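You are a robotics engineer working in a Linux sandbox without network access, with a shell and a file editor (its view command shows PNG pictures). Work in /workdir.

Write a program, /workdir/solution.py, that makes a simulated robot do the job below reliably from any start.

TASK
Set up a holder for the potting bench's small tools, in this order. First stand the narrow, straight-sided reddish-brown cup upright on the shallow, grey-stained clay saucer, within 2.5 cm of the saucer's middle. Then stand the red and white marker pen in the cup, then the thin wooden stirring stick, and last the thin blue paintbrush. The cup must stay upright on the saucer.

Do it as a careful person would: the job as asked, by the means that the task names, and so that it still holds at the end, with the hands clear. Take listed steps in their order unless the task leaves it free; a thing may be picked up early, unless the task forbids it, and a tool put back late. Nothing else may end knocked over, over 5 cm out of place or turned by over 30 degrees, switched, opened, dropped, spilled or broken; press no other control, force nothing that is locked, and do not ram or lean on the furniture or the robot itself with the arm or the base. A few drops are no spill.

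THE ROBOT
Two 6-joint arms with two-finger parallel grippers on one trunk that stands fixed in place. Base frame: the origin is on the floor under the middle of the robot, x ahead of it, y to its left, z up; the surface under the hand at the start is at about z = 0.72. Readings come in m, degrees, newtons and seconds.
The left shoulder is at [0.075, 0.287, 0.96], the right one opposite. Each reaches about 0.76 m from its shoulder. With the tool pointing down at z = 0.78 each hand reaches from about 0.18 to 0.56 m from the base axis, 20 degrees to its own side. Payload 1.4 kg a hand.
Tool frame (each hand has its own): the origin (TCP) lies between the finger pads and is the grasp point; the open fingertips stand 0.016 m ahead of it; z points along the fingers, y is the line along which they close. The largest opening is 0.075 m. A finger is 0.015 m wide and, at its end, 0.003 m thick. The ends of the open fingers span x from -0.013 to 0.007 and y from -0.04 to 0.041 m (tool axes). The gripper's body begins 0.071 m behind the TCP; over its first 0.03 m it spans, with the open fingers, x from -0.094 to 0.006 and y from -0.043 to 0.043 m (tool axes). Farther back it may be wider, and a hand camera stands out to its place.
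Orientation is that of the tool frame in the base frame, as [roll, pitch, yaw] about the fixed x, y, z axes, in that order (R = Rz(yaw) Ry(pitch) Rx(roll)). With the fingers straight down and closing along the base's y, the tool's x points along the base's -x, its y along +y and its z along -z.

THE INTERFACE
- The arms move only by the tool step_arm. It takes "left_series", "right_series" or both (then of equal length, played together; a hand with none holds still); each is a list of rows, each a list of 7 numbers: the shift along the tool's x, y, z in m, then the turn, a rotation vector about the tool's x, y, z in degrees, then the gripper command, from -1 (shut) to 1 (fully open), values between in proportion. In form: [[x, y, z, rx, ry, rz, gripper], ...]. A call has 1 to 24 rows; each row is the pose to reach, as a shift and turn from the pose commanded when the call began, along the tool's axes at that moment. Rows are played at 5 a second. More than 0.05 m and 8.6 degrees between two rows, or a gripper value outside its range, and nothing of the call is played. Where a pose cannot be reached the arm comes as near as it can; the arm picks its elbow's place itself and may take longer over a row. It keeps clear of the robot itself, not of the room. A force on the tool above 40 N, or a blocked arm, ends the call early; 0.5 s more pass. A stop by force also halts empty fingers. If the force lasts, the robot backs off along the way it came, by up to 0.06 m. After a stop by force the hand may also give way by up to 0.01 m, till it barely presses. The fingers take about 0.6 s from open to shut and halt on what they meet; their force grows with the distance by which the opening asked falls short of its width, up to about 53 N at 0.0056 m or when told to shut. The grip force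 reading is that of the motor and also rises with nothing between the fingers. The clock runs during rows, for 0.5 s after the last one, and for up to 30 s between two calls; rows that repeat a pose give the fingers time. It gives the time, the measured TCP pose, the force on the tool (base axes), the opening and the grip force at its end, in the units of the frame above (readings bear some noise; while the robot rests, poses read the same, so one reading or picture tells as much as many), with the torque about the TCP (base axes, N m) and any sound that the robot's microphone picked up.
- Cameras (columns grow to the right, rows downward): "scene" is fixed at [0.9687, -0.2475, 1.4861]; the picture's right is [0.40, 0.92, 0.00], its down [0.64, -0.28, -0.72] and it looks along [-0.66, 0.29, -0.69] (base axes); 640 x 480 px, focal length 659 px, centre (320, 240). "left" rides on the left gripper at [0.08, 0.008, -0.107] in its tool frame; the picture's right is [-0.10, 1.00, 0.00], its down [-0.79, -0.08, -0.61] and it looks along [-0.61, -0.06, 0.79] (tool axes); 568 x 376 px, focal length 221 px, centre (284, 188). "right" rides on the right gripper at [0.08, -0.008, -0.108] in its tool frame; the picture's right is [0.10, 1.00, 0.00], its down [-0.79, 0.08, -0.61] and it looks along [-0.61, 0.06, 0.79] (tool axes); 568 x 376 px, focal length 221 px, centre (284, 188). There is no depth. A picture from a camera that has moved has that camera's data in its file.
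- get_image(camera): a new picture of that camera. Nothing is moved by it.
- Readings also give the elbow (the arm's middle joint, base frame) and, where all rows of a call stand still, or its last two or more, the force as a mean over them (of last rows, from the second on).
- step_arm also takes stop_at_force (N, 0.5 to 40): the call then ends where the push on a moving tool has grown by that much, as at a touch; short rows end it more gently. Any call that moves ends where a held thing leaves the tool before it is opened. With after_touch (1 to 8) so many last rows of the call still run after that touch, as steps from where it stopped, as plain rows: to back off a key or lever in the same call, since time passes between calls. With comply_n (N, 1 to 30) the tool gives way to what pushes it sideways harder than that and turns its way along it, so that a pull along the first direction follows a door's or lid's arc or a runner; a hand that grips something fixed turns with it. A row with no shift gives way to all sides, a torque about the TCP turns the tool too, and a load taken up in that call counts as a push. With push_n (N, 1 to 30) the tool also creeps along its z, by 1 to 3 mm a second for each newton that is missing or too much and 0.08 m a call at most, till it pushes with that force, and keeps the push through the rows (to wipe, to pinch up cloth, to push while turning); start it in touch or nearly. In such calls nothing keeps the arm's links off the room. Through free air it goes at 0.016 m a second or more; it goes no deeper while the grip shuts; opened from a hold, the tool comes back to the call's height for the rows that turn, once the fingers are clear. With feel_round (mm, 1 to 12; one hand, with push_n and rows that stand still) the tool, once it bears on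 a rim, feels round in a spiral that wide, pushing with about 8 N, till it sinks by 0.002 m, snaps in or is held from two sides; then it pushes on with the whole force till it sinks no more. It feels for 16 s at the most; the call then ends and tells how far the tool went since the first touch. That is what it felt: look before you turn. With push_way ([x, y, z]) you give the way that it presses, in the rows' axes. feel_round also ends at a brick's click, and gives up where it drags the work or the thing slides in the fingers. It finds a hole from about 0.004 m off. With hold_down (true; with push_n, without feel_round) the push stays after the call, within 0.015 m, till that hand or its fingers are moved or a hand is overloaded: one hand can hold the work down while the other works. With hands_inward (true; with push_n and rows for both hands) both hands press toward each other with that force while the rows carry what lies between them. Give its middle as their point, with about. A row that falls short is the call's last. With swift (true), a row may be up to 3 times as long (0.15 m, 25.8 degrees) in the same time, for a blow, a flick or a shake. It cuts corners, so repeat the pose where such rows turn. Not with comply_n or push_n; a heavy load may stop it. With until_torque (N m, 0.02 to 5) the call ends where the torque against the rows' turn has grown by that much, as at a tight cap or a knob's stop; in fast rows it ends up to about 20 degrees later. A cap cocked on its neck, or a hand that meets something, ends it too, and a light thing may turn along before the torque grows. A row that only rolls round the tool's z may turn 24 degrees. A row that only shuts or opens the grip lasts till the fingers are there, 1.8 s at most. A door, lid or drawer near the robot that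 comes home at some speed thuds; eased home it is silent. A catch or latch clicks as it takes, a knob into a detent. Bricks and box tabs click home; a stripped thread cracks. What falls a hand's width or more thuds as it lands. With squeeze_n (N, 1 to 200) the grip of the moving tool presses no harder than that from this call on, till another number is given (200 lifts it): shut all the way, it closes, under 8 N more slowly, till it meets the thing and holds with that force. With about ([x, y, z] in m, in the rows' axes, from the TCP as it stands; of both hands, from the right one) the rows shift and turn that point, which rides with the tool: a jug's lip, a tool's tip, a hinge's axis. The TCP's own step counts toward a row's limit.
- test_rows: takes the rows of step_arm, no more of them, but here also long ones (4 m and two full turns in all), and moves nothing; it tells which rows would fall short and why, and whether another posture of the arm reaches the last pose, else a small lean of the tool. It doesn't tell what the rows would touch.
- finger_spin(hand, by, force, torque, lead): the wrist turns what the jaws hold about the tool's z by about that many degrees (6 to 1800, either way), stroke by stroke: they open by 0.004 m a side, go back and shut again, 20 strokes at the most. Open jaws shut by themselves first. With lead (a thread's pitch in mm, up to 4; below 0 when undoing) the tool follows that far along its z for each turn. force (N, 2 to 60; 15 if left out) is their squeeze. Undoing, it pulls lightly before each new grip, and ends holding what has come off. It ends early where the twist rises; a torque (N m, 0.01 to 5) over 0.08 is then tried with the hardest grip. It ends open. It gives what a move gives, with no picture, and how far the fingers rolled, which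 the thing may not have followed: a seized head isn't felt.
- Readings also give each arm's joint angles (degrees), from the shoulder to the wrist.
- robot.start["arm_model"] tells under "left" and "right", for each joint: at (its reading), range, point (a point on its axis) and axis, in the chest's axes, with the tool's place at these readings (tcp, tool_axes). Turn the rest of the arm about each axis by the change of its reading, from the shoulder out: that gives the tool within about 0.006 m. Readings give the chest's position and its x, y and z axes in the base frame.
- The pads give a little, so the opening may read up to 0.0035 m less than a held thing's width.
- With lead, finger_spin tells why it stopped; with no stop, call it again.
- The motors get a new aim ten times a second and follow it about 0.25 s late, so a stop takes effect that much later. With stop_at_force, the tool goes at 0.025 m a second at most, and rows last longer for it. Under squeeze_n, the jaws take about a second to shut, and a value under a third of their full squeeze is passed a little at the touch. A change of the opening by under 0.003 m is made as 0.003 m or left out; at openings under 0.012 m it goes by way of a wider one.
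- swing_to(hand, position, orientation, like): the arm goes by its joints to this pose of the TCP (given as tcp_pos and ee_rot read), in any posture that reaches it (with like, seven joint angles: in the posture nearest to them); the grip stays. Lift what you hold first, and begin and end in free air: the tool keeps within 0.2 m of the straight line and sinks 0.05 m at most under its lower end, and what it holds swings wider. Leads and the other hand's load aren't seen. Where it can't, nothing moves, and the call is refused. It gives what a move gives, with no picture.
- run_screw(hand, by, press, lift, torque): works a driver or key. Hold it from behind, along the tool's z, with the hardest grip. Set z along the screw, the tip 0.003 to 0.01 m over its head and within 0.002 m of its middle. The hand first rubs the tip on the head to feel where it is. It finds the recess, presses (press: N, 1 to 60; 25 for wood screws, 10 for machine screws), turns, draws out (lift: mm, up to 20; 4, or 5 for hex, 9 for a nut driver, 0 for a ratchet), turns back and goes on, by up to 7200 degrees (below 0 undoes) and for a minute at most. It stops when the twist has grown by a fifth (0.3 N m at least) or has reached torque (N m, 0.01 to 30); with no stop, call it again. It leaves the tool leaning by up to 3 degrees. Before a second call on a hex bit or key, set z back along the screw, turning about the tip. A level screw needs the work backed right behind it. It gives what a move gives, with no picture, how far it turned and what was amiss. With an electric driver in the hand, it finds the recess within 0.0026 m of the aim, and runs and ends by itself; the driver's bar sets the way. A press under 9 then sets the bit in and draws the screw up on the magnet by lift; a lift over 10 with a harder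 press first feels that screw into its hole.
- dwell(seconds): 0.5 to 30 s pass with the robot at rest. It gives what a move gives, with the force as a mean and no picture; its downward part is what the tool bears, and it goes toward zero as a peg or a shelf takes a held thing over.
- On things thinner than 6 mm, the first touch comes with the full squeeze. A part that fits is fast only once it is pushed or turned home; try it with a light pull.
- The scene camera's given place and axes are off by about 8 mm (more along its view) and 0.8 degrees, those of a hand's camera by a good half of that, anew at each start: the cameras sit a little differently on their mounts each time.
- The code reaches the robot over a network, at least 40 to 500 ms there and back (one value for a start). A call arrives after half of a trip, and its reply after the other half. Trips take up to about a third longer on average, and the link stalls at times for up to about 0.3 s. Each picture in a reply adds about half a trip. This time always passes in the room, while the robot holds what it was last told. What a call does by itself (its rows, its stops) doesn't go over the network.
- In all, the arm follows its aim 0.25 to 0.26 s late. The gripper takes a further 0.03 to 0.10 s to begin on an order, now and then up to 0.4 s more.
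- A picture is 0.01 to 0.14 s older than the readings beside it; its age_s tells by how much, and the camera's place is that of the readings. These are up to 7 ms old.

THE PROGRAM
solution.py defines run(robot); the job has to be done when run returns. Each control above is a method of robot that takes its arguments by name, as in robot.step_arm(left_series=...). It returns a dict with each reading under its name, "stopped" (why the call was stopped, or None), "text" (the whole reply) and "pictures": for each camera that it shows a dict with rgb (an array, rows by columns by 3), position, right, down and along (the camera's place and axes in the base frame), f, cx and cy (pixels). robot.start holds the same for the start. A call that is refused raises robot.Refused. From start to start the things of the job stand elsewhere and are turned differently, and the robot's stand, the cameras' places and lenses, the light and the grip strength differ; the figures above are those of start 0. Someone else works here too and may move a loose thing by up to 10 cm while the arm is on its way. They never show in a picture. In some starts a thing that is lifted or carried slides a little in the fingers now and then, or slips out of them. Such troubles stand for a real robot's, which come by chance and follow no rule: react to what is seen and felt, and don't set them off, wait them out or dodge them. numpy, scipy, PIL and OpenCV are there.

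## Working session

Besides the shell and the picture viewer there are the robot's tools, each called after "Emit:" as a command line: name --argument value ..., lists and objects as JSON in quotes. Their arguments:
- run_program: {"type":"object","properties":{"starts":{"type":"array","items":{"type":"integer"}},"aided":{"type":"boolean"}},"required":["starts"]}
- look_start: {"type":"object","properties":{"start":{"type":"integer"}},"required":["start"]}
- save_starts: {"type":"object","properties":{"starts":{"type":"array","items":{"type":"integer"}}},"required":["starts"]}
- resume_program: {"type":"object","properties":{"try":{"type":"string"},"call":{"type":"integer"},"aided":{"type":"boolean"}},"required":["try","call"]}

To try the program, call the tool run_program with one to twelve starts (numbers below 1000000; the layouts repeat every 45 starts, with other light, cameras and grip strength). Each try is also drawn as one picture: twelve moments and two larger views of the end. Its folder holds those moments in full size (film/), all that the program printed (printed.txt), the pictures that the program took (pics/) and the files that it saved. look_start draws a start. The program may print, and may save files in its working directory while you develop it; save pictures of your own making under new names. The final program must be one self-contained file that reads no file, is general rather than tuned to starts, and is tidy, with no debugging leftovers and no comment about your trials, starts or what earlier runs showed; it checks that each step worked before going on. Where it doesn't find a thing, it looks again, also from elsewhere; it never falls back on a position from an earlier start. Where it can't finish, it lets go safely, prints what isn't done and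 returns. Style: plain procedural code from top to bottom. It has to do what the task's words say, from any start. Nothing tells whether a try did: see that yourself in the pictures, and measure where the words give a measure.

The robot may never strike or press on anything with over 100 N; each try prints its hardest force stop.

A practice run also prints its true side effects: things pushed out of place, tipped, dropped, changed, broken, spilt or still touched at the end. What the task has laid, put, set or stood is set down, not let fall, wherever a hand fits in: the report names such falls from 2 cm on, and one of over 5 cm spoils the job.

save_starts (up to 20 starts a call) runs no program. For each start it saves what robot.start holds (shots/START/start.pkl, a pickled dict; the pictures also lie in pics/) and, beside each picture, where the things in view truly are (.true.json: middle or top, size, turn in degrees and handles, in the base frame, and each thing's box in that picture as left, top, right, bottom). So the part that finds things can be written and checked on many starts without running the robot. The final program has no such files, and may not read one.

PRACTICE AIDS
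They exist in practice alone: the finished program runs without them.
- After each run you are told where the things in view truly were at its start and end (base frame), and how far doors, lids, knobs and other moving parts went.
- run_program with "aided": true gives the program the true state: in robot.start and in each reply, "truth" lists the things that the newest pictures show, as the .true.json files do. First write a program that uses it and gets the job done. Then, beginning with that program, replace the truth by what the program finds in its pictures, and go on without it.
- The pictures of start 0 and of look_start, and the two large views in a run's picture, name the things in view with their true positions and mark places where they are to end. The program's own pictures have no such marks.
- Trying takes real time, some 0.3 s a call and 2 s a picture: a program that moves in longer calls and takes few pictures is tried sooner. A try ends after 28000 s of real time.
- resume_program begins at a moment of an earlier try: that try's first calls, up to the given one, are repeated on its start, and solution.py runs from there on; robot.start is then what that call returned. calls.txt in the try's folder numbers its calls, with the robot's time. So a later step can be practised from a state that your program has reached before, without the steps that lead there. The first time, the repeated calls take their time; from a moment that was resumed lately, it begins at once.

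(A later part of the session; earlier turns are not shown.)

```bash
cd /workdir; cat src/30_things.py src/40_room.py src/50_motion.py
```

```text
# ---------------------------------------------------------------- finding things

def sides(start, end, radii, count, channel, weight=1.0):
    """Outline samples (height, radius, angle, channel, weight) along both sides of a round body."""
    return [(start + (end - start) * k, np.interp(k, (0, 1), radii), angle, channel, weight)
            for k in (np.arange(count) + 0.5) / count for angle in (0, np.pi)]


def arc(height, radius, first, last, count, channel, weight=1.0):
    """Outline samples on a circle; 90 degrees is where it bulges toward the top in a picture."""
    return [(height, radius, angle * DEG, channel, weight) for angle in np.linspace(first, last, count)]


def shape(length, radius, tint, tint_at, outline):
    outline = np.array(outline, np.float32)
    outline[:, 4] /= np.abs(outline[:, 4]).sum()
    return Record(length=length, radius=radius, tint=tint, tint_at=tint_at, outline=outline.T)


CUP_BORE, CUP_FLOOR, SAUCER_FLOOR = 0.026, 0.005, 0.005
SHAPES = {
    "cup": shape(0.08, 0.03, CLAY, 0.05,
                 sides(0.005, 0.078, (0.03, 0.03), 8, CLAY) + arc(0.079, 0.03, 15, 165, 7, CLAY, 0.6)
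                 + arc(0.001, 0.029, 200, 340, 7, CLAY, 0.7) + arc(0.08, CUP_BORE, 10, 350, 18, LIGHT, -1)
                 + arc(0.08, 0.03, 15, 345, 12, LIGHT, 0.5)),
    "saucer": shape(0.02, 0.07, CLAY, 0.01,
                    arc(0.02, 0.07, -20, 200, 24, CLAY) + arc(0.02, 0.07, 210, 330, 10, CLAY, 0.3)
                    + arc(0.02, 0.07, 205, 335, 12, LIGHT, 0.7)),
    "marker": shape(0.135, 0.009, RED, 0.022,
                    sides(0.003, 0.044, (0.009, 0.009), 5, RED) + sides(0.05, 0.126, (0.0085, 0.0085), 7, WHITE, 0.8)
                    + sides(0.129, 0.135, (0.007, 0.007), 1, RED) + arc(0.001, 0.007, 240, 300, 3, RED)
                    + arc(0.135, 0.006, 60, 120, 3, RED)),
    "stick": shape(0.181, 0.004, WOOD, 0.09,
                   sides(0, 0.181, (0.004, 0.004), 16, WOOD) + arc(0, 0.003, 270, 270, 1, WOOD, 3)
                   + arc(0.181, 0.003, 90, 90, 1, WOOD, 3)),
    "brush": shape(0.225, 0.0045, BLUE, 0.09,
                   sides(0, 0.13, (0.0017, 0.0045), 11, BLUE) + sides(0.13, 0.165, (0.0045, 0.0037), 4, BLUE)
                   + sides(0.199, 0.217, (0.003, 0.002), 2, WOOD) + arc(0, 0.001, 270, 270, 1, BLUE, 2)
                   + arc(0.165, 0.001, 90, 90, 1, BLUE, 4)),
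}
RODS = ("marker", "stick", "brush")
CUP_DEPTH = SHAPES["cup"].length - CUP_FLOOR
SEEN, FOUND = 0.22, 0.38  # least quality of a fit where a thing is expected, and anywhere else


def ends(name, thing):
    return thing.foot + np.outer([0, SHAPES[name].length], thing.axis)


def outline_score(name, foot, axis, view, blur, above=0.0):
    """How well each pose's outline above that height parts the thing's colours from the rest, from 0 to about 1."""
    height, radius, angle, channel, weight = SHAPES[name].outline
    weight = weight * (foot[:, 2:] + height * axis[:, 2:] > above)
    foot, axis = ((foot - view.t) @ view.R).astype(np.float32), (axis @ view.R).astype(np.float32)
    middle = foot + axis * (SHAPES[name].length / 2)
    sight, across = unit(middle), unit(np.cross(axis, middle))
    endwise = dot(axis, sight)[:, None]
    upward = unit(axis - endwise * sight)
    bulge = np.cross(axis, across)
    bulge *= np.where(dot(bulge, upward) < 0, -1, 1).astype(np.float32)[:, None]
    cos, sin = np.cos(angle), np.sin(angle)
    is_side = np.abs(sin) < 1e-3
    tangent = 1 / np.sqrt(np.maximum(1 - (radius / np.maximum(np.abs(dot(foot, bulge)), 1e-3)[:, None]) ** 2, 0.5))
    sideways = radius * cos * np.where(is_side, tangent, 1)
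    flat_cos = cos * (np.abs(endwise) + 0.05)
    step = (1.3 + 1.2 * blur) * middle[:, 2:] / view.f
    pair = []
    for reach in (-np.minimum(step, np.where(is_side, radius, 1)), step):
        reach = reach / np.hypot(flat_cos, sin)
        x, y, z = (foot[:, i, None] + height * axis[:, i, None] + (sideways + reach * flat_cos) * across[:, i, None]
                   + radius * sin * bulge[:, i, None] + reach * sin * upward[:, i, None] for i in range(3))
        scale = view.f / np.maximum(z, 1e-4)
        pair.append(read_maps(view, np.dstack([x * scale, y * scale]) + view.centre, channel, blur))
    inside, outside = pair
    contrast = np.where(channel == LIGHT, np.clip(2.5 * (inside - outside), -1, 1),
                        inside - np.where(channel == CLAY, 1, 1.4) * outside)
    return dot(np.nan_to_num(contrast), weight) / np.maximum(np.abs(weight).sum(1), 0.3)


def fit(name, state, views, to_pose, starts, spread, penalty, keep, above=0.0):
    """The pose to_pose(x) that fits all views best, searched from the most promising starts."""
    def score(x, blur):
        foot, axis = to_pose(x)
        return sum(outline_score(name, foot, axis, view, blur, above) for view in views) - penalty(x)

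    coarse = 2 if name in RODS else 1
    rough = np.concatenate([score(starts[i:i + 4000], coarse) for i in range(0, len(starts), 4000)])
    found = []
    for _ in range(keep):
        x = starts[np.argmax(rough)]
        found.append(climb(score, x, spread, (coarse, coarse, 1, 1, 0, 0, 0)))
        rough[norm((starts - x) / spread) < 3] = -np.inf
    x, total = climb(score, max(found, key=lambda f: f[1])[0], 0.4 * np.array(spread), (1, 0, 0, 0, 0))
    foot, axis = to_pose(x[None])
    scores = [outline_score(name, foot, axis, view, 0, above)[0] for view in views]
    return Record(foot=foot[0], axis=axis[0], state=state, total=total, quality=max(scores), view=views[np.argmax(scores)])


def fit_near(name, state, views, to_pose, x, doubt, spread):
    """The best pose within about that doubt of x; what the views leave open stays as it is."""
    starts = x + RNG.normal(size=(3000, len(x))) * doubt * RNG.uniform(0.3, 2, (3000, 1))
    return fit(name, state, views, to_pose, starts, spread, lambda y: 0.02 * np.log1p(((y - x) / doubt) ** 2).sum(1), 2)


def tinted_spots(name, views, height, count):
    """Random points on a level plane that show the thing's main colour in one of the views."""
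    spots = [np.array([[0.4, 0.0, height]])]
    for view in views:
        tint = view.maps[SHAPES[name].tint]
        if name in RODS:
            tint = tint - cv2.GaussianBlur(tint, (0, 0), 10)
        points = back_project(view, np.argwhere(tint > 0.3)[:, ::-1], height)
        spots.append(points[in_work_area(points)])
    spots = np.unique(np.round(np.concatenate(spots) / 0.002), axis=0) * 0.002
    return spots[RNG.integers(len(spots), size=count)]


def find_lying(name, views, near=None):
    """A thing that lies on the bench, anywhere or close to a pose."""
    body, spread = SHAPES[name], [0.005, 0.005, 0.04]

    def to_pose(x):
        axis = heading(x[:, 2])
        return np.c_[x[:, :2], np.full(len(x), BENCH + body.radius)] - body.tint_at * axis, axis

    if near:
        x = np.r_[(near.foot + body.tint_at * near.axis)[:2], azimuth(near.axis)]
        return fit_near(name, "lying", views, to_pose, x, [0.004, 0.004, 0.03], spread)
    starts = np.c_[tinted_spots(name, views, BENCH + body.radius, 30000)[:, :2], RNG.uniform(-np.pi, np.pi, 30000)]
    return fit(name, "lying", views, to_pose, starts, spread, lambda x: 0, 6)


def find_standing(name, views, saucer=None, near=None):
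    """The cup or the saucer, upright, anywhere or close to a pose."""
    def to_pose(x):
        on_saucer = norm(x - saucer.foot[:2]) < 0.05 if saucer else np.zeros(len(x))
        return np.c_[x, BENCH + SAUCER_FLOOR * on_saucer], np.tile(UP, (len(x), 1))

    if near:
        return fit_near(name, "standing", views, to_pose, near.foot[:2], [0.006, 0.006], [0.004, 0.004])
    starts = tinted_spots(name, views, BENCH + SHAPES[name].tint_at, 12000)[:, :2]
    starts = starts + RNG.normal(size=starts.shape) * SHAPES[name].radius / 3
    return fit(name, "standing", views, to_pose, starts, [0.004, 0.004], lambda x: 0, 4)


def find_propped(name, views, flat):
    """A thing that rests on other things, from the flat pose that looks like it in one view."""
    body = SHAPES[name]
    anchor = flat.foot + body.tint_at * flat.axis
    sight = unit(flat.view.t - anchor)
    frame = triad(flat.axis, sight)

    def to_pose(x):
        axis = turn(x[:, 3:] @ frame[:, 1:].T) @ flat.axis
        return anchor + x[:, :1] * axis + x[:, 1:2] * sight + x[:, 2:3] * frame[:, 2] - body.tint_at * axis, axis

    def penalty(x):
        foot, axis = to_pose(x)
        lowest = foot[:, 2] + np.minimum(body.length * axis[:, 2], 0) - body.radius * norm(axis[:, :2]) - BENCH
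        return 0.1 * len(views) ** 0.5 + 60 * np.maximum(-lowest - 0.002, 0) + 2 * np.maximum(lowest, 0)

    starts = RNG.uniform([-0.02, 0, -0.002, -0.02, -1.2], [0.02, 0.12, 0.002, 0.02, 1.2], (12000, 5))
    starts[::2] *= [1, 0.3, 1, 1, 0.3]
    return fit(name, "propped", views, to_pose, starts, [0.005, 0.004, 0.002, 0.02, 0.05], penalty, 3)


def find_in_cup(name, views, cup):
    """A rod that stands in the cup either way up, from the part that shows above the rim."""
    body = SHAPES[name]

    def to_pose(x):
        foot = cup.foot + np.c_[x[:, :2], CUP_FLOOR + np.abs(x[:, 4])]
        axis = unit(np.c_[x[:, 2:4] - x[:, :2], CUP_DEPTH - np.abs(x[:, 4])])
        flip = x[:, 5:] > 0
        return foot + flip * body.length * axis, np.where(flip, -axis, axis)

    def penalty(x):
        outside = np.maximum(np.maximum(norm(x[:, :2]), norm(x[:, 2:4])) + body.radius - CUP_BORE - 0.002, 0)
        return 60 * outside + 8 * np.abs(x[:, 4])

    offsets = heading(RNG.uniform(0, 2 * np.pi, (4000, 2)))[..., :2] * RNG.uniform(0, 1, (4000, 2, 1)) ** 0.3
    starts = np.c_[offsets.reshape(-1, 4) * (CUP_BORE - body.radius), np.zeros(4000), RNG.choice([-1, 1], 4000)]
    return fit(name, "in cup", views, to_pose, starts, [0.004] * 4 + [0.002, 0.01], penalty, 4,
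               cup.foot[2] + SHAPES["cup"].length + 0.003)


def find_close(name, views, thing, pivot, across, above=0.0):
    """A thing close to a pose; most likely it has slid along itself or swung about the line across through the pivot."""
    frame = triad(thing.axis, across)

    def to_pose(x):
        swing = turn(x[:, 3:] @ frame[:, 1:].T)
        return pivot + swing @ (thing.foot - pivot) + x[:, :3] @ frame.T, swing @ thing.axis

    doubt = np.array([0.006, 0.003, 0.003, 0.08, 0.02])
    starts = RNG.normal(size=(6000, 5)) * doubt * RNG.uniform(0.3, [3, 1.5, 1.5, 3, 1.5], (6000, 5))
    return fit(name, thing.state, views, to_pose, starts, [0.004, 0.002, 0.002, 0.03, 0.015],
               lambda x: 0.02 * np.log1p((x / doubt) ** 2).sum(1) + 0.01 * ((x / doubt)[:, [1, 2, 4]] ** 2).sum(1), 3, above)


def find_anywhere(w, name, views):
    """The best fit of a thing in any state that it can be in, or None if it is not to be seen."""
    cup, found = w.things.get("cup"), []
    if name not in RODS:
        found.append(find_standing(name, views, w.things.get("saucer") if name == "cup" else None))
    elif cup and cup.state == "standing":
        found.append(find_in_cup(name, views, cup))
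    if name != "saucer":
        found.append(find_lying(name, views))
        found.append(find_propped(name, views, found[-1]))
    best = max(found, key=lambda thing: thing.total)
    return best if best.quality > FOUND else None


def find_again(w, name, views):
    """A thing where it was, or where someone has put it since, or None if it is not to be seen."""
    old = w.things[name]
    if old.state == "in cup":
        near = elsewhere = find_in_cup(name, views, w.things["cup"])
    elif old.state == "propped":
        near = elsewhere = find_close(name, views, old, ends(name, old).mean(0), np.cross(old.axis, UP))
    elif old.state == "lying":
        near, elsewhere = find_lying(name, views, old), find_lying(name, views)
    else:
        saucer = w.things["saucer"] if name == "cup" else None
        near, elsewhere = find_standing(name, views, saucer, old), find_standing(name, views, saucer)
    if elsewhere.quality > FOUND and elsewhere.total > near.total + 0.1:
        return elsewhere
    return near if near.quality > SEEN else None


# ---------------------------------------------------------------- room for the arms

VOXEL = 0.008
VOXELS = np.stack(np.meshgrid(np.arange(0.04, 0.95, VOXEL), np.arange(-0.7, 0.7, VOXEL), np.arange(BENCH, 1.1, VOXEL),
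                              indexing="ij"), -1).astype(np.float32)
BEAM_FRONT, BEAM_SIDE, BEAM_TOP = 0.172, 0.43, 0.865
HOME_ZONE = np.array([(0, -0.48), (0.38, -0.46), (0.46, -0.3), (0.46, 0.3), (0.38, 0.46), (0, 0.48)])
FINGER_SPHERES = [(x, thickness / 2, z, radius) for z, thickness, radius, xs in (  # in mm, from a finger's inner face
    (12, 2.5, 2.5, (-4, 0, 4)), (5, 3.6, 3.5, (-10, -3.5, 3)), (-4, 5, 4.5, (-17, -7, 2.5)), (-16, 8, 6.5, (-24, -11.5, 0.5)),
    (-30, 14, 9, (-33, -17, -2)), (-46, 20, 12, (-52, -29, -5)), (-66, 26, 15, (-80, -56, -32, -8))) for x in xs]
BODY_SPHERES = [(x, y, -88, 20) for x in (-76, -44, -12) for y in (-32, 0, 32)] + [
    (-44, 0, -120, 35), (-44, 0, -160, 40), (-85, 0, -108, 20), (20, 0, -115, 18), (52, 0, -122, 18), (88, 0, -120, 26)]
HAND_SPHERES = np.array([(x, side * y, z, radius, side * 1000) for x, y, z, radius in FINGER_SPHERES for side in (1, -1)]
                        + [sphere + (0,) for sphere in BODY_SPHERES]) / 1000
LINK_RADII = np.array([0.042, 0.045, 0.04, 0.04, 0.05, 0.045])


def inside_hull(points, spots):
    sides = ConvexHull(points).equations
    return (spots @ sides[:, :2].T + sides[:, 2]).max(-1) < 0


def map_obstacles(w, views):
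    """Distances to the robot's beam and to all on the bench that the views cannot see past.

    The things of the job are left out, and a wall keeps the arms between the robot and them.
    """
    columns = VOXELS[:, :, 0, :2]
    levels = np.zeros(columns.shape[:2])
    if views:
        free = np.zeros(VOXELS.shape[:3], bool)
        for view in views:
            pixels = project(view, VOXELS).reshape(len(VOXELS), -1, 2)
            bare = cv2.remap(view.bare, pixels.astype(np.float32), None, cv2.INTER_NEAREST) > 0
            free |= (bare & in_work_area(back_project(view, pixels))).reshape(free.shape)
        levels = np.where(free.any(2), free.argmax(2), free.shape[2])
        levels[~inside_hull(np.r_[w.bare_spots, 5 * w.bare_spots], columns) | (levels < 2)] = 0
        zone = [HOME_ZONE]
        for name, thing in w.things.items():
            levels[distance_to(name, thing, VOXELS).min(2) < 0.02] = 0
            zone += [(end + 0.15 * heading(np.arange(12) * 30 * DEG))[:, :2] for end in ends(name, thing)]
        levels[~inside_hull(np.concatenate(zone), columns)] = free.shape[2]
    solid = np.arange(VOXELS.shape[2]) < levels[..., None]
    x, y, z = np.moveaxis(VOXELS, -1, 0)
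    solid |= (np.abs(y) < BEAM_SIDE) & ((x < BEAM_FRONT) & (z < BEAM_TOP) | (x < 0.05) & (np.abs(y) < 0.06))
    w.distances = ndimage.distance_transform_edt(~solid) * VOXEL - VOXEL / 2


def distance_to(name, thing, points):
    """From a thing's bounding cylinder, less the saucer's hollow; below zero inside it."""
    body = SHAPES[name]
    along = (points - thing.foot) @ thing.axis
    radial = norm(points - thing.foot - along[..., None] * thing.axis) - body.radius
    length = np.interp(radial, (-0.02, -0.006), (SAUCER_FLOOR, body.length)) if name == "saucer" else body.length
    axial = np.abs(along - length / 2) - length / 2
    return np.hypot(np.maximum(radial, 0), np.maximum(axial, 0)) + np.minimum(np.maximum(radial, axial), 0)


def clearance(w, points, ignored):
    """Distance to the nearest obstacle or thing."""
    cells = np.moveaxis(points - VOXELS[0, 0, 0], -1, 0) / VOXEL
    gaps = [distance_to(name, thing, points) for name, thing in w.things.items() if name != ignored]
    return np.min(gaps + [ndimage.map_coordinates(w.distances, cells, order=1, mode="nearest")], 0)


def arm_spheres(hand, q, opening, load=None):
    """Centres and radii of spheres that cover the arm and what it holds."""
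    p, R, (shoulder, elbow, fourth, wrist, fifth_axis) = forward(hand, q)
    centres = HAND_SPHERES[:, :3] + np.outer(HAND_SPHERES[:, 4], [0, opening / 2, 0])
    radii = HAND_SPHERES[:, 3]
    if load:
        body = SHAPES[load.name]
        ring = body.radius * heading(np.arange(6) * 60 * DEG) @ triad(load.axis, np.array([0.0, 1.0, 0.0]))[:, [1, 2, 0]].T
        skin = np.concatenate([load.foot + k * body.length * load.axis + ring for k in np.linspace(0, 1, 9)])
        centres, radii = np.r_[centres, skin], np.r_[radii, np.full(len(skin), 0.007)]
    links = [wrist - 0.04 * fifth_axis, fourth, (2 * fourth + elbow) / 3, (fourth + 2 * elbow) / 3, elbow, (elbow + shoulder) / 2]
    centres = np.concatenate([p[..., None, :] + centres @ np.swapaxes(R, -1, -2), np.stack(links, -2)], -2)
    return centres, np.r_[radii, LINK_RADII]


def present_spheres(arm):
    return arm_spheres(arm.hand, inverse(arm.hand, *true_pose(arm)), arm.opening, arm.load)


def room(w, hand, q, opening, others, load=None, taking=None):
    """The arm's least clearance at each posture: 0 is a touch and 1 is comfortable, more for bigger parts.

    While a thing is being taken, that thing does not count and the fingertips may touch the bench.
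    """
    centres, radii = arm_spheres(hand, q, opening, load)
    gaps = np.where((radii < 0.007) & bool(taking), 1, centres[..., 2] - BENCH - 0.7 * np.maximum(radii - 0.015, 0))
    gaps = np.minimum(gaps, clearance(w, centres, taking))
    from_others = cdist(centres.reshape(-1, 3), others[0]) - others[1] - 0.015
    gaps = np.minimum(gaps, from_others.min(1).reshape(gaps.shape))
    return ((gaps - radii) / (0.005 + 0.5 * radii)).min(-1)


# ---------------------------------------------------------------- moving and looking

ROW_SHIFT, ROW_TURN = 0.036, 6.5 * DEG
JOINT_LAG = np.array([0.18, 0.72, 0.38, 0.37, 0.3, 0.28]) * DEG
SQUEEZE = 22


class Trouble(Exception):
    """A step cannot go on as planned."""


def read_pose(reply, hand):
    return np.array(reply[hand + "_tcp_pos"]), Rotation.from_euler("xyz", reply[hand + "_ee_rot"], degrees=True).as_matrix()


def note_reply(w, reply):
    w.reply = reply
    for hand, arm in w.arms.items():
        arm.q, arm.width = inverse(hand, *read_pose(reply, hand)), reply[hand + "_grip_width"]


def take_aim(w, arm):
    """Make the pose that the arm is in its commanded pose, from which rows are counted."""
    position, orientation, joints = (list(w.reply[arm.hand + key]) for key in ("_tcp_pos", "_ee_rot", "_joint angles"))
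    arm.aim = inverse(arm.hand, *read_pose(w.reply, arm.hand))
    note_reply(w, w.robot.swing_to(hand=arm.hand, position=position, orientation=orientation, like=joints))


def play(w, arm, aims):
    """Command those motor angles as rows, with the arm's present grip."""
    p0, R0, _ = forward(arm.hand, arm.aim)
    p, R, _ = forward(arm.hand, aims)
    grip = 2 * arm.opening / FULL_OPENING - 1
    rows = np.c_[(p - p0) @ R0, rotvec(R0.T @ R) / DEG, np.full(len(p), grip)]
    note_reply(w, w.robot.step_arm(**{arm.hand + "_series": rows.tolist()}, squeeze_n=SQUEEZE))
    arm.aim = aims[-1]
    reason = w.reply["stopped"]
    if not reason and np.abs(arm.aim - arm.q).max() > 6 * DEG:
        reason = "it fell short"
    if reason:
        take_aim(w, arm)
        raise Trouble(f"the {arm.hand} arm stopped: {reason}")
    if arm.load and not holds(arm, arm.load.name):
        raise Trouble(f"the {arm.load.name} slipped out of the fingers")


def holds(arm, name):
    diameter = 2 * SHAPES[name].radius
    return max(0.002, diameter - 0.009) < arm.width < diameter + 0.005


def set_grip(w, arm, opening):
    arm.opening = opening
    play(w, arm, np.tile(arm.aim, (3, 1)))


def straight_line(start, end, count=30):
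    return displaced(start, np.linspace(0, 1, count)[:, None] * pose_gap(end, start))


def glide(w, arm, poses, pace=1.0, touching=False):
    """Ease the true tool along those poses, leading each joint by its sag and by the lag of its friction."""
    path = motor_angles(arm, poses)
    if joint_room(path).min() < -8 * DEG:
        raise Trouble(f"the {arm.hand} arm cannot reach")
    path += np.linspace(1, 0, len(path))[:, None] * (arm.q - path[0])
    steps = pose_gap(forward(arm.hand, path[1:]), forward(arm.hand, path[:-1]))
    effort = np.r_[0, np.cumsum(np.maximum(norm(steps[:, :3]) / ROW_SHIFT, norm(steps[:, 3:]) / ROW_TURN) + 1e-9)] / pace
    marks = np.linspace(0, effort[-1], int(effort[-1] / 13) + 2)
    for begin, end in zip(marks, marks[1:]):
        share = np.linspace(0, 1, int(1.5 * (end - begin)) + 4)[1:]
        at = begin + (end - begin) * share**2 * (3 - 2 * share)
        q = np.stack([np.interp(at, effort, joint) for joint in path.T], 1)
        way = np.sign(q[-1] - (q[len(q) // 2] if len(q) > 5 else arm.q)) * (np.abs(q - arm.q).max(0) > 0.15 * DEG)
        lead = arm.aim - arm.q
        lead = lead + np.minimum(np.arange(1, len(q) + 1) / 2, 1)[:, None] * (arm.sag + way * JOINT_LAG - lead)
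        play(w, arm, np.r_[q + lead, (q + lead)[-1:]])
        if not touching:
            arm.sag = np.clip(arm.sag + 0.5 * (q[-1] - arm.q), -2 * DEG, 2 * DEG)


def move_straight(w, arm, pose, pace=0.3, tolerance=np.inf, touching=False):
    """Move the true tool there in a straight line, and correct it until it is within the tolerance."""
    for _ in range(4):
        glide(w, arm, straight_line(true_pose(arm), pose), pace, touching)
        miss = norm(true_pose(arm)[0] - pose[0])
        if miss > 0.025:
            raise Trouble(f"something is in the way of the {arm.hand} hand")
        if miss < tolerance:
            break


def look(w, *cameras):
    """New views, with the true poses of their cameras."""
    views = []
    for name in cameras:
        view = make_view(name, w.robot.get_image(camera=name)["pictures"][name])
        if name == "scene":
            view.t, view.R, view.exact = w.scene.t, w.scene.R, True
        else:
            arm = w.arms[name]
            R = view.R @ arm.mount[1].T
            arm.q = view.q = inverse(name, view.t - R @ arm.mount[0], R)
            register(w, arm, view)
        views.append(view)
    return views
```

```bash
cd /workdir; cat src/60_plan.py
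```

```text
# ---------------------------------------------------------------- planning

PLACE = {"cup": "saucer", "marker": "cup", "stick": "cup", "brush": "cup"}
GRIP_AT = {"cup": (0.042, 0.06), "marker": (0.1, 0.124), "stick": (0.125, 0.168), "brush": (0.135, 0.185)}
OPENING = {"cup": FULL_OPENING, "marker": 0.04, "stick": 0.028, "brush": 0.028}
HOVER = {"cup": 0.08, "marker": 0.05, "stick": 0.05, "brush": 0.05}
STAGES = {"saucer": (0.045,), "cup": (CUP_DEPTH + 0.035, CUP_DEPTH + 0.01, CUP_DEPTH - 0.025), "bench": (0.04,)}
FINGERTIP_CORNERS = np.array([[0.006, 0, 0.0145], [-0.005, 0, 0.015]])
LEAST_MARGIN = 0.4


def merit(margin):
    """Flat where a margin is ample and steep where it is not."""
    return -np.exp(-2 * np.maximum(margin, 0)) + 2 * np.minimum(margin, 0) - 0.5 * (margin < LEAST_MARGIN)


def search(score, low, high, tries=3000):
    """The best point of a box by score(points), and its score."""
    low, high = np.array(low, float), np.array(high, float)
    samples = RNG.uniform(low, high, (tries, len(low)))
    found = [climb(lambda x, _: score(np.clip(x, low, high)), x, 0.1 * (high - low), range(9), 100)
             for x in samples[np.argsort(-score(samples))[:2]]]
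    x, value = max(found, key=lambda f: f[1])
    return np.clip(x, low, high), value


def margins(w, hand, name, poses, others):
    """The least joint margin and the least room over several poses of each candidate for handling a thing."""
    q = np.stack([inverse(hand, *pose) for pose in poses])
    joints = joint_room(q).min(0) / (15 * DEG)
    space = np.full(len(joints), -1.0)
    space[joints > 0] = room(w, hand, q[:, joints > 0], OPENING[name], others, taking=name).min(0).clip(-1)
    return np.stack([joints, space])


def holding_pose(load, foot, axis, across):
    """The tool pose that puts its load there, with the fingers closing along across."""
    R = triad(axis, across) @ np.swapaxes(triad(load.axis, np.array([0.0, 1.0, 0.0])), -1, -2)
    return foot - apply(R, load.foot), R


def grasp(name, thing, plan, x):
    """The load and the tool pose for grips x: place along the thing, tilt toward its foot and spin about it.

    On the plan's side 1 the thing's foot points to the hand's camera, on side -1 away from it.
    """
    along, tilt, spin = x[..., 0, None], x[..., 1, None], x[..., 2, None]
    axis = np.concatenate([-plan.side * np.cos(tilt), 0 * tilt, -np.sin(tilt)], -1)
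    first, depth = np.array([1.0, 0.0, 0.0]), 0 * tilt
    if thing.state != "standing":
        down = np.concatenate([-plan.side * np.sin(tilt), 0 * tilt, np.cos(tilt)], -1)
        tips = (down @ FINGERTIP_CORNERS.T).max(-1, keepdims=True) - 0.003 * (thing.state == "propped")
        first, depth = triad(thing.axis, -UP)[:, 1], np.maximum(tips - SHAPES[name].radius, 0) / np.cos(tilt)
    load = Record(name=name, foot=depth * UP - along * axis, axis=axis, side=plan.side, flip=plan.flip,
                  state="standing" if name == "cup" and thing.axis[2] > 0.7 else "lying")
    approach = np.cos(spin) * first + np.sin(spin) * np.cross(thing.axis, first)
    return load, holding_pose(load, thing.foot, thing.axis, plan.side * np.cross(thing.axis, approach))


def goal_box(name, place):
    """Limits of a goal: a spin, then a spot on the bench or a rod's offsets at the cup's floor and rim."""
    if place == "bench":
        return [-4, 0.25, -0.4], [4, 0.6, 0.4]
    offsets = [CUP_BORE - SHAPES[name].radius] * 4 if place == "cup" else []
    return -np.r_[4, offsets], np.r_[4, offsets]


def goal_on_bench(w, load, y):
    body, way = SHAPES[load.name], heading(y[..., 0])
    middle = np.concatenate([y[..., 1:], BENCH + 0 * y[..., :1]], -1)
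    if load.state == "standing":
        pose = holding_pose(load, middle, UP, way)
    else:
        pose = holding_pose(load, middle + body.radius * UP - body.length / 2 * way, way, load.side * np.cross(UP, way))
    line = middle[..., None, :] + np.linspace(-0.5, 0.5, 7)[:, None] * body.length * way[..., None, :]
    from_bare = cdist(line.reshape(-1, 3)[:, :2], w.bare_spots).min(1).reshape(line.shape[:-1]).max(-1)
    space = clearance(w, line, load.name).min(-1) - body.radius
    return pose, UP, merit(space / 0.07) + merit((0.04 - from_bare) / 0.015)


def goal_in_cup(w, load, y):
    cup, body = w.things["cup"], SHAPES[load.name]
    at_floor, at_rim = (np.concatenate([y[..., i:i + 2], 0 * y[..., :1]], -1) for i in (1, 3))
    bottom, axis = cup.foot + (CUP_FLOOR + 0.001) * UP + at_floor, unit(CUP_DEPTH * UP + at_rim - at_floor)
    pose = holding_pose(load, bottom + load.flip * body.length * axis, -axis if load.flip else axis, heading(y[..., 0]))
    value = 2 * merit((CUP_BORE - body.radius - np.maximum(norm(at_floor) - 0.004, norm(at_rim))) / 0.01)
    line = bottom[..., None, :] + np.linspace(0, body.length + 0.05, 40)[:, None] * axis[..., None, :]
    away = unit(cup.foot * [1, 1, 0])
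    for name, thing in w.things.items():
        if thing.state == "in cup":
            value = value + 1.5 * merit((distance_to(name, thing, line).min(-1) - body.radius + 0.004) / 0.009)
        elif name in RODS and name != load.name:
            offset = (cup.foot - ends(name, thing).mean(0)) * [1, 1, 0]
            away = away + unit(offset) * np.clip(2.5 - norm(offset) / 0.08, 0, 1)
    return pose, axis / axis[..., 2:], value + 0.3 * np.tanh(axis @ unit(away) / 0.15) * (load.name != RODS[-1])


def goal_poses(w, load, place, y):
    """For goals y: the tool poses at the stages on the way down, at the bottom and backed off, and the merit of that way."""
    if place == "saucer":
        pose, way, value = holding_pose(load, w.things["saucer"].foot + SAUCER_FLOOR * UP, UP, heading(y[..., 0])), UP, 0
    else:
        pose, way, value = (goal_in_cup if place == "cup" else goal_on_bench)(w, load, y)
    p, R = pose
    back = (p - 0.07 * R[..., 2] + 0.015 * UP, R) if place == "cup" else raised(pose, HOVER[load.name])
    return [(p + height * way, R) for height in STAGES[place]], pose, back, value


def plan_transfer(w, name, place, least=LEAST_MARGIN):
    """The hand, the grip and the goal that leave the most room to take the thing and to set it down, or None."""
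    thing, length, plans = w.things[name], SHAPES[name].length, []
    along = np.array((0.36 * length, GRIP_AT[name][1]) if place == "bench" else GRIP_AT[name])
    tilts = (15 * DEG if thing.state == "standing" else -40 * DEG, 90 * DEG if name == "cup" else 40 * DEG)
    spins, level_grip = ((-0.15, 0.15), 15) if thing.state == "lying" else ((-4, 4), 3)
    for hand, side, flip in product(HANDS, (1, -1), (False, True) if name in ("marker", "stick") else (False,)):
        plan, others = Record(hand=hand, side=side, flip=flip, place=place), resting_spheres(OTHER[hand])

        def judge(x):
            load, pose = grasp(name, thing, plan, x)
            stages, down, back, value = goal_poses(w, load, place, x[:, 3:])
            rooms = np.r_[margins(w, hand, name, [pose, raised(pose, HOVER[name])], others),
                          margins(w, hand, name, [stages[0], down, back], others)]
            return value + merit(rooms).sum(0) - level_grip * pose[1][:, 2, 1] ** 2, rooms.min(0)

        grips = zip(length - along[::-1] if flip else along, tilts, spins)
        x, plan.value = search(lambda x: judge(x)[0], *(np.r_[grip, goal] for grip, goal in zip(grips, goal_box(name, place))))
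        plan.grip, plan.goal = x[:3], x[3:]
        if judge(x[None])[1][0] > least:
            plans.append(plan)
    return max(plans, key=lambda plan: plan.value, default=None)


def plan_goal(w, arm, place, last=None):
    """The goal for the load as it now sits in the hand, close to the last goal if there is one."""
    load, others = arm.load, resting_spheres(OTHER[arm.hand])

    def judge(y):
        stages, down, back, value = goal_poses(w, load, place, y)
        rooms = margins(w, arm.hand, load.name, [stages[0], down, back], others)
        change = 0 if last is None else 3 * (1 - np.cos(y[:, 0] - last[0])) + norm(y[:, 1:] - last[1:]) ** 2 / 0.05**2
        return value + merit(rooms).sum(0) - change, rooms.min(0)

    y = search(lambda y: judge(y)[0], *goal_box(load.name, place))[0]
    if judge(y[None])[1][0] < LEAST_MARGIN / 2:
        raise Trouble(f"the {load.name} cannot be brought to the {place} as it is held")
    return y


def plan_view(w, arm, points, others, unlike):
    """A pose from which the hand's camera shows those points clear of the other arm and unlike other cameras do."""
    middle = points.mean(0)

    def score(q):
        p, R, _ = forward(arm.hand, q)
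        lens = p + R @ arm.lens
        seen = (points - lens[:, None]) @ (R @ arm.mount[1])
        u, v = np.moveaxis(arm.focal * seen[..., :2] / np.maximum(seen[..., 2:], 0.02), -1, 0)
        free = np.minimum.reduce([280 - np.abs(u), v + 185, np.interp(np.abs(u), (80, 225), (-50, 65)) - v]).min(1)
        value = merit(np.maximum(free / 35, free / 250)) + merit(joint_room(q) / (15 * DEG)) - 5 * np.maximum(norm(lens - middle), 0.2)
        for camera in unlike:
            value += 1.5 * norm(np.cross(unit((lens - middle)[:, :2] @ np.eye(2, 3)), unit((camera.t - middle) * [1, 1, 0])))
        good = free > -50
        sight = points - lens[good, None]
        to_spheres = others[0] - lens[good, None]
        share = np.clip(sight @ np.swapaxes(to_spheres, 1, 2) / dot(sight, sight)[..., None], 0, 0.85)
        unhidden = (norm(to_spheres[:, None] - share[..., None] * sight[:, :, None]) - others[1]).min((1, 2))
        value[good] += 6 + 0.5 * merit(unhidden / 0.02 + 0.5) + 2 * merit(room(w, arm.hand, q[good], FULL_OPENING, others) / 2)
        return value

    q = search(score, np.array([-70, -30, 35, -70, -70, -110]) * DEG, np.array([70, 70, 150, 80, 70, 110]) * DEG, 6000)[0]
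    return forward(arm.hand, q)[:2]


def has_room(w, arm, pose, least):
    q, others = inverse(arm.hand, *pose), present_spheres(w.arms[OTHER[arm.hand]])
    return joint_room(q) > 0 and room(w, arm.hand, q, max(arm.opening, arm.width), others) > least


def travel(w, arm, pose):
    """Go to a pose by the joints, by way of one or two other postures where things are in the way."""
    start, end = inverse(arm.hand, *true_pose(arm)), inverse(arm.hand, *pose)
    others, opening = present_spheres(w.arms[OTHER[arm.hand]]), max(arm.opening, arm.width)
    share = np.linspace(0, 1, 17)[:, None]
    at_start, at_end = room(w, arm.hand, np.array([start, end]), opening, others, arm.load)
    if not has_room(w, arm, pose, 0):
        raise Trouble(f"there is no room for the {arm.hand} hand")

    def judge(x):
        vias = start + np.array([[1], [2]]) / 3 * (end - start) + x.reshape(-1, 2, 6)
        stops = np.concatenate([np.tile(start, (len(x), 1, 1)), vias, np.tile(end, (len(x), 1, 1))], 1)
        path = (stops[:, :-1, None] + share * np.diff(stops, axis=1)[:, :, None]).reshape(len(x), -1, 6)
        p = forward(arm.hand, path)[0]
        needed = np.minimum(np.minimum(at_start + 30 * norm(p - p[:, :1]), at_end + 30 * norm(p - p[:, -1:])) - 0.15, 1.2)
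        lack = np.maximum(needed - room(w, arm.hand, path, opening, others, arm.load), 0)
        lack += np.maximum(4 - joint_room(vias).min(1, keepdims=True) / DEG, 0) / 10
        return -lack.max(1) - 3 * lack.mean(1) - 0.1 * norm(x), lack.max(1), stops

    stops = [start, end]
    if judge(np.zeros((1, 12)))[1][0] > 0:
        for spread in (0.12, 0.25, 0.4):
            x = climb(lambda x, _: judge(x)[0], np.zeros(12), [spread] * 12, range(8), 60)[0]
            _, (lack,), (stops,) = judge(x[None])
            if lack < 0.3:
                break
        else:
            raise Trouble(f"there is no free way for the {arm.hand} hand")
    for first, last in zip(stops, stops[1:]):
        glide(w, arm, forward(arm.hand, first + share * (last - first))[:2], 0.7 if arm.load else 1.0)


def aimed(hand, x, y, z, yaw, pitch, roll):
    """A tool pose: y and the turns are mirrored for the right hand, the pitch is from straight down, in degrees."""
    side = 1 if hand == "left" else -1
    R = Rotation.from_euler("ZYZ", [side * yaw, 180 - pitch, side * roll], degrees=True).as_matrix()
    return np.array([x, side * y, z]), R


def rest_pose(hand):
    return aimed(hand, 0.29, 0.3, 1.0, 0, 0, 0)


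def resting_spheres(hand):
    return arm_spheres(hand, inverse(hand, *rest_pose(hand)), FULL_OPENING)
```

```bash
cd /workdir; cat src/70_job.py dev/hook.py dev/build.sh
```

```text
# ---------------------------------------------------------------- the job

ORDER = ("cup",) + RODS
SURVEY_POSES = np.array([(0.3, 0.22, 1.0, -15, 0, 0), (0.38, 0.1, 0.96, -30, 15, 60), (0.4, 0.2, 0.97, -15, 35, 0),
                         (0.38, 0.1, 0.96, -30, 15, -60)])
SURVEY_SCATTER = np.array([0.05, 0.08, 0.02, 20, 10, 15])
OFF_MIDDLE = 0.018
ATTEMPTS = 12


def start_work(robot):
    """The program's state, from the first readings and pictures."""
    w = Record(robot=robot, arms={}, things={}, busy="right", calibrated=False,
               scene=make_view("scene", robot.start["pictures"]["scene"]))
    for hand in HANDS:
        p, R = read_pose(robot.start, hand)
        view = make_view(hand, robot.start["pictures"][hand])
        mount = (view.t - p) @ R, R.T @ view.R
        w.arms[hand] = Record(hand=hand, mount=mount, lens=mount[0], focal=view.f, sights=[], sag=np.zeros(6),
                              opening=FULL_OPENING, load=None, way_out=None)
    note_reply(w, robot.start)
    map_obstacles(w, [])
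    for arm in w.arms.values():
        take_aim(w, arm)
    return w


def park(w, arm):
    if norm(true_pose(arm)[0] - rest_pose(arm.hand)[0]) > 0.03:
        travel(w, arm, rest_pose(arm.hand))


def calibrate(w, views):
    """True up the three cameras from a scene view and the hands' views of the bench."""
    scene, hand_views = views[0], views[1:]
    for hand, arm in w.arms.items():
        if not arm.sights:
            raise Trouble(f"the {hand} camera cannot make out the bench")
        arm.lens = find_lens(arm, [view for view in hand_views if view.name == hand])
    w.scene = true_up_scene_camera(w, scene)
    scene.t, scene.R = w.scene.t, w.scene.R
    w.map, w.calibrated = flatten(scene), True
    for arm in w.arms.values():
        arm.sights = []
    for view in hand_views:
        register(w, w.arms[view.name], view)
        if view.exact:
            extend_map(w, view)


def survey(w, scatter):
    """Look over the bench with all cameras, and find the things and the obstacles."""
    views = look(w, "scene")
    if not w.calibrated:
        w.map = flatten(views[0])
    for hand, arm in w.arms.items():
        arm.opening = FULL_OPENING
        for numbers in SURVEY_POSES + scatter * RNG.uniform(-1, 1, SURVEY_POSES.shape):
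            if has_room(w, arm, aimed(hand, *numbers), 1):
                travel(w, arm, aimed(hand, *numbers))
                views += look(w, hand)
        park(w, arm)
    if not w.calibrated:
        calibrate(w, views)
    views += look(w, "scene")
    w.things = {}
    for name in ("saucer",) + ORDER:
        found = find_anywhere(w, name, views)
        if found:
            w.things[name] = found
    spots = np.concatenate([view.points[:, :2] for arm in w.arms.values() for view in arm.sights])
    w.bare_spots = np.unique(np.round(spots / 0.02), axis=0) * 0.02
    map_obstacles(w, views)


def check(w, name, views, limit=0.015):
    """Make sure that the views show a thing within the limit of where it was, and note its pose if they settle it."""
    old, found = w.things[name], find_again(w, name, views)
    if not found:
        old.state = "unseen"
        raise Trouble(f"the {name} is not to be seen where it should be")
    if len(views) > 1 or found.state in ("standing", "lying"):
        w.things[name] = found
    if found.state != "in cup" and norm(ends(name, found) - ends(name, old)).max() > limit:
        raise Trouble(f"the {name} has moved")


def is_done(w, name):
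    thing, place = w.things.get(name), w.things.get(PLACE[name])
    if name == "cup":
        return bool(thing and place) and thing.state == "standing" and norm((thing.foot - place.foot)[:2]) < OFF_MIDDLE
    return bool(thing) and thing.state == "in cup"


def take(w, arm, name, plan):
    """Hover over the thing, line up on it by the hand's camera, grip it and lift it."""
    arm.opening = OPENING[name]
    hover = raised(grasp(name, w.things[name], plan, plan.grip)[1], HOVER[name])
    travel(w, arm, hover)
    for _ in range(3):
        check(w, name, look(w, arm.hand, "scene"))
        load, pose = grasp(name, w.things[name], plan, plan.grip)
        hover = raised(pose, HOVER[name])
        if norm(hover[0] - true_pose(arm)[0]) < 0.007:
            break
        move_straight(w, arm, hover, tolerance=0.003)
    arm.way_out = hover
    move_straight(w, arm, raised(pose, 0.045 if name == "cup" else 0.014), tolerance=0.0025)
    move_straight(w, arm, raised(pose, -0.002), pace=0.15, touching=True)
    set_grip(w, arm, 0)
    if not holds(arm, name):
        raise Trouble(f"the fingers missed the {name}")
    p, R = true_pose(arm)
    load.foot, load.axis = (pose[0] + pose[1] @ load.foot - p) @ R * [1, 0, 1], unit(pose[1] @ load.axis @ R * [1, 0, 1])
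    arm.load, load.sag = load, arm.sag
    w.things = {key: thing for key, thing in w.things.items() if key != name and (name, thing.state) != ("cup", "in cup")}
    move_straight(w, arm, raised(pose, 0.05))
    arm.way_out = None


def load_pose(arm):
    p, R = true_pose(arm)
    return Record(foot=p + R @ arm.load.foot, axis=R @ arm.load.axis, state="held")


def lower_end(load, pose):
    return pose[0] + pose[1] @ ends(load.name, load)[int(load.flip)]


def release(w, arm, down, back, state):
    """Lower the load until it stands, let go and back off."""
    load = arm.load
    move_straight(w, arm, raised(down, -0.001), pace=0.2, touching=True)
    if load.name == "cup":
        arm.sag = load.sag
        move_straight(w, arm, raised(true_pose(arm), -0.002), touching=True)
    w.things[load.name] = thing = load_pose(arm)
    thing.state, arm.load, arm.way_out = state, None, back
    set_grip(w, arm, OPENING[load.name])
    move_straight(w, arm, back, touching=True)
    arm.way_out = None


def lay_down(w, arm):
    """Put the load down on an open part of the bench."""
    name, state = arm.load.name, "standing" if arm.load.state == "standing" else "lying"
    (above,), down, back, _ = goal_poses(w, arm.load, "bench", plan_goal(w, arm, "bench"))
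    travel(w, arm, above)
    move_straight(w, arm, raised(down, 0.012), tolerance=0.004)
    release(w, arm, down, back, state)
    check(w, name, look(w, arm.hand, "scene"), 0.03)


def watch(w, arm, place):
    """Look with all three cameras where the place is and how the load now sits in the hand."""
    load = arm.load
    views = [view for view in look(w, "scene", OTHER[arm.hand], arm.hand) if view.exact or view.name != arm.hand]
    check(w, place, views, np.inf if place == "saucer" else 0.015)
    p, R = true_pose(arm)
    found = find_close(load.name, views, load_pose(arm), p, R[:, 1], ends(place, w.things[place])[1, 2] + 0.002)
    if found.quality < SEEN:
        raise Trouble(f"the {load.name} cannot be made out in the hand")
    load.foot, load.axis = (found.foot - p) @ R, found.axis @ R
    return views


def bring(w, arm, place, goal):
    """Carry the load to above its place and post the other hand where it sees both; returns the goal for the way down."""
    watcher, name = w.arms[OTHER[arm.hand]], arm.load.name
    for _ in range(3):
        goal = plan_goal(w, arm, place, goal)
        stages, down, back, _ = goal_poses(w, arm.load, place, goal)
        park(w, watcher)
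        travel(w, arm, stages[0])
        swept = [arm_spheres(arm.hand, inverse(arm.hand, *pose), OPENING[name]) for pose in stages + [down, back]]
        points = w.things[place].foot + np.outer([SHAPES[place].length / 2, STAGES[place][0] + 0.06], UP)
        travel(w, watcher, plan_view(w, watcher, points, [np.concatenate(part) for part in zip(*swept)], [w.scene]))
        views = watch(w, arm, place)
        for rod in RODS:
            if is_done(w, rod):
                check(w, rod, views)
        goal = plan_goal(w, arm, place, goal)
        above = goal_poses(w, arm.load, place, goal)[0][0]
        if norm(above[0] - true_pose(arm)[0]) < 0.04 and has_room(w, arm, above, 0.5):
            travel(w, arm, above)
            arm.way_out = above
            return goal
    raise Trouble(f"the {name} cannot be brought to the {place}")


def enter_cup(w, arm, goal):
    """Line the rod up just above the rim, dip it in and make sure that it is inside."""
    entry = goal_poses(w, arm.load, "cup", goal)[0][1]
    for _ in range(4):
        move_straight(w, arm, entry, pace=0.2, tolerance=0.0025)
        watch(w, arm, "cup")
        _, entry, inside = goal_poses(w, arm.load, "cup", goal)[0]
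        if norm((lower_end(arm.load, entry) - lower_end(arm.load, true_pose(arm)))[:2]) < 0.004:
            break
    else:
        raise Trouble(f"the {arm.load.name} cannot be lined up with the cup")
    move_straight(w, arm, inside, pace=0.2, touching=True)
    watch(w, arm, "cup")
    offset = lower_end(arm.load, true_pose(arm)) - ends("cup", w.things["cup"])[1]
    if norm(offset[:2]) > CUP_BORE or offset[2] > -0.008:
        raise Trouble(f"the {arm.load.name} did not go into the cup")


def set_down(w, arm, place, goal):
    """Stand the load in its place, and make sure that it and all that was done before still stand."""
    name = arm.load.name
    goal = bring(w, arm, place, goal)
    if place == "cup":
        enter_cup(w, arm, goal)
    release(w, arm, *goal_poses(w, arm.load, place, goal)[1:3], "in cup" if place == "cup" else "standing")
    views = look(w, "scene", OTHER[arm.hand])
    for placed in ORDER[:ORDER.index(name) + 1]:
        check(w, placed, views, 0.03)


def withdraw(w):
    """Back the working hand out of wherever it is, put down what it holds, and park both hands."""
    arm = w.arms[w.busy]
    if arm.load and not holds(arm, arm.load.name):
        arm.sag, arm.load = arm.load.sag, None
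    if arm.way_out:
        way_out, arm.way_out = arm.way_out, None
        if not arm.load and not arm.opening:
            set_grip(w, arm, min(arm.width + 0.02, FULL_OPENING))
        move_straight(w, arm, way_out, touching=True)
    park(w, w.arms[OTHER[arm.hand]])
    if arm.load:
        lay_down(w, arm)
    park(w, arm)


def do_step(w, name, least):
    """Bring a thing to its place or, if no grip serves for that, lay it down in the open. Then look over all things."""
    for needed in (name, PLACE[name]):
        if needed not in w.things:
            raise Trouble(f"the {needed} is nowhere to be seen")
    plan = plan_transfer(w, name, PLACE[name], least) or plan_transfer(w, name, "bench") or plan_transfer(w, name, PLACE[name])
    if not plan:
        raise Trouble(f"no grip on the {name} is within reach and clear of other things")
    w.busy = plan.hand
    take(w, w.arms[plan.hand], name, plan)
    if plan.place != "bench":
        set_down(w, w.arms[plan.hand], plan.place, plan.goal)
    withdraw(w)
    views = look(w, "scene")
    for other in list(w.things):
        check(w, other, views)


def do_job(w, attempt):
    survey(w, SURVEY_SCATTER * (attempt > 0))
    for name in ORDER:
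        for least in (0.65, LEAST_MARGIN, LEAST_MARGIN):
            if not is_done(w, name):
                do_step(w, name, least)
        if not all(is_done(w, placed) for placed in ORDER[:ORDER.index(name) + 1]):
            raise Trouble(f"the step with the {name} has not worked")


def run(robot):
    w = start_work(robot)
    for attempt in range(ATTEMPTS + 1):
        try:
            withdraw(w)
            if attempt < ATTEMPTS:
                do_job(w, attempt)
            break
        except (Trouble, robot.Refused) as trouble:
            print(f"Interrupted: {trouble}.")
    undone = [name for name in ORDER if not is_done(w, name)]
    print(f"Not in place: {', '.join(undone)}." if undone else "The cup stands on the saucer with the three tools in it.")


# ================================================================ development hooks
import pickle as _pickle, time as _time, traceback as _traceback
np.set_printoptions(suppress=True, linewidth=200, precision=1)
_NM = {'cup': 'stick cup', 'saucer': 'clay saucer', 'marker': 'marker pen', 'stick': 'stirring stick', 'brush': 'art brush'}
_D = Record(log=[], truth={}, n=0, fits=[], w=None, t=0.0, save=True)


class _Proxy:
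    def __init__(self, robot):
        self.robot, self.Refused = robot, robot.Refused
        self.start = robot.start
        _D.log.append(('start', {}, _pack(robot.start)))
        self._truth(robot.start)

    def _truth(self, r):
        t = r.get('truth')
        if isinstance(t, dict): t = t.get('things')
        for x in t or []:
            o = _D.truth.get(x['name'])
            if o and 'centre' in x and x['name'] != getattr(_D, 'held', 0):
                d = np.linalg.norm(np.array(x['centre']) - o['centre'])
                if d > 0.012: print(f"   TRUTH [{_D.n}] {x['name']} moved {d * 1000:.0f} to {x['centre']} tilt {x.get('tilt')}")
            _D.truth[x['name']] = x

    def __getattr__(self, k):
        def call(**kw):
            r = getattr(self.robot, k)(**kw)
            _D.n += 1; _D.t = r.get('time', _D.t)
            if _D.save: _D.log.append((k, kw, _pack(r)))
            self._truth(r)
            if r.get('stopped'): print('   STOPPED', _D.n, r['stopped'])
            return r
        return call


def _pack(r):
    r = {k: v for k, v in r.items() if k not in ('arm_model',)}
    r['pictures'] = {c: dict(p, rgb=cv2.imencode('.png', p['rgb'])[1]) for c, p in (r.get('pictures') or {}).items()}
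    return r


def _wrap(name, after):
    f = globals()[name]
    def g(*a, **k):
        t = _time.time(); r = f(*a, **k); after(r, _time.time() - t, *a, **k); return r
    globals()[name] = g


def _on_fit(r, dt, name, state, views, *a, **k):
    c = r.foot + r.axis * SHAPES[name].length / 2
    t = _D.truth.get(_NM[name]); e = ''
    if t: e = f" err{(c - t['centre']) * 1000} tilt {np.degrees(np.arccos(abs(r.axis[2]))):.0f}/{t.get('tilt')}"
    print(f"   [{_D.n}] fit {name} {state} q{r.quality:.2f} tot{r.total:.2f} c{c * 1000} az{azimuth(r.axis) / DEG:.0f} el{np.arcsin(r.axis[2]) / DEG:.0f}{e} {dt:.1f}s")
    _D.fits.append(dict(n=_D.n, name=name, state=state, foot=r.foot, axis=r.axis, q=r.quality, truth=t,
                        views=[dict(name=v.name, t=v.t, R=v.R, call=getattr(v, 'call', 0)) for v in views]))


def _on_view(r, dt, name, picture):
    r.call = _D.n


def _on_register(r, dt, w, arm, view):
    print(f"   [{view.call}] view {arm.hand} exact={view.exact} n={len(getattr(view, 'points', []))}",
          *((view.gap[:3] * 1000, view.gap[3:] / DEG, 'news', (view.gap - _D.guess)[:3] * 1000) if view.exact else ()))


_register = register
def register(w, arm, view):
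    _D.guess = expected_gap(arm, view.q); _register(w, arm, view)


def _on_move(r, dt, w, arm, pose, *a, **k):
    g = pose_gap(true_pose(arm), pose)
    print(f"   [{_D.n}] t={_D.t:.0f} at {arm.hand} {pose[0] * 1000} q{(arm.q / DEG).round().astype(int)} err{g[:3] * 1000} {norm(g[3:]) / DEG:.1f}deg F{np.array(w.reply[arm.hand + '_wrist_force'])} w{arm.width * 1000:.1f} {dt:.1f}s")


def _on_plan(p, dt, w, name, place, *a):
    print(f"PLAN {name} to {place} " + (f"{p.hand} side{p.side} flip{p.flip} v{p.value:.2f} s{p.grip[0] * 1000:.0f} tilt{p.grip[1] / DEG:.0f} spin{p.grip[2] / DEG:.0f} goal{p.goal[0] / DEG:.0f}{p.goal[1:] * 1000} {dt:.1f}s" if p else 'none'))


_wrap('fit', _on_fit); _wrap('make_view', _on_view); _wrap('register', _on_register)
_wrap('move_straight', _on_move); _wrap('travel', _on_move); _wrap('plan_transfer', _on_plan)
_wrap('plan_goal', lambda y, dt, *a: print(f"   goal {y[0] / DEG:.0f}{y[1:] * 1000} {dt:.1f}s"))
_wrap('set_grip', lambda r, dt, w, arm, o: print(f"   [{_D.n}] grip {arm.hand} {o * 1000:.0f} -> {arm.width * 1000:.1f} {w.reply[arm.hand + '_grasp_force']}N"))
_wrap('watch', lambda r, dt, w, arm, *a: print(f"   load foot{arm.load.foot * 1000} axis{arm.load.axis * 100}"))
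_wrap('find_lens', lambda r, dt, arm, v: print(f"   lens {(r - arm.mount[0]) * 1000}"))
_wrap('true_up_scene_camera', lambda r, dt, w, s: print(f"   scene {(r.t - s.t) * 1000} {(rotvec(r.R @ s.R.T) / DEG).round(2).tolist()}"))
_wrap('start_work', lambda r, dt, *a: setattr(_D, 'w', r))
_run = run


def run(robot):
    t = _time.time()
    try:
        _run(_Proxy(robot))
    except Exception:
        print(_traceback.format_exc())
    print(f'END calls {_D.n} sim {_D.t:.0f}s real {_time.time() - t:.0f}s')
    if _D.save:
        _pickle.dump(dict(log=_D.log, fits=_D.fits, solid=np.packbits(_D.w.distances < 0)), open('log.pkl', 'wb'))
#!/bin/bash
cd /workdir; cat src/[0-9]*.py > solution.py
if [ "$1" != final ]; then cat dev/hook.py >> solution.py; fi
python3 -c "import ast;ast.parse(open('solution.py').read())" && wc -l solution.py
```

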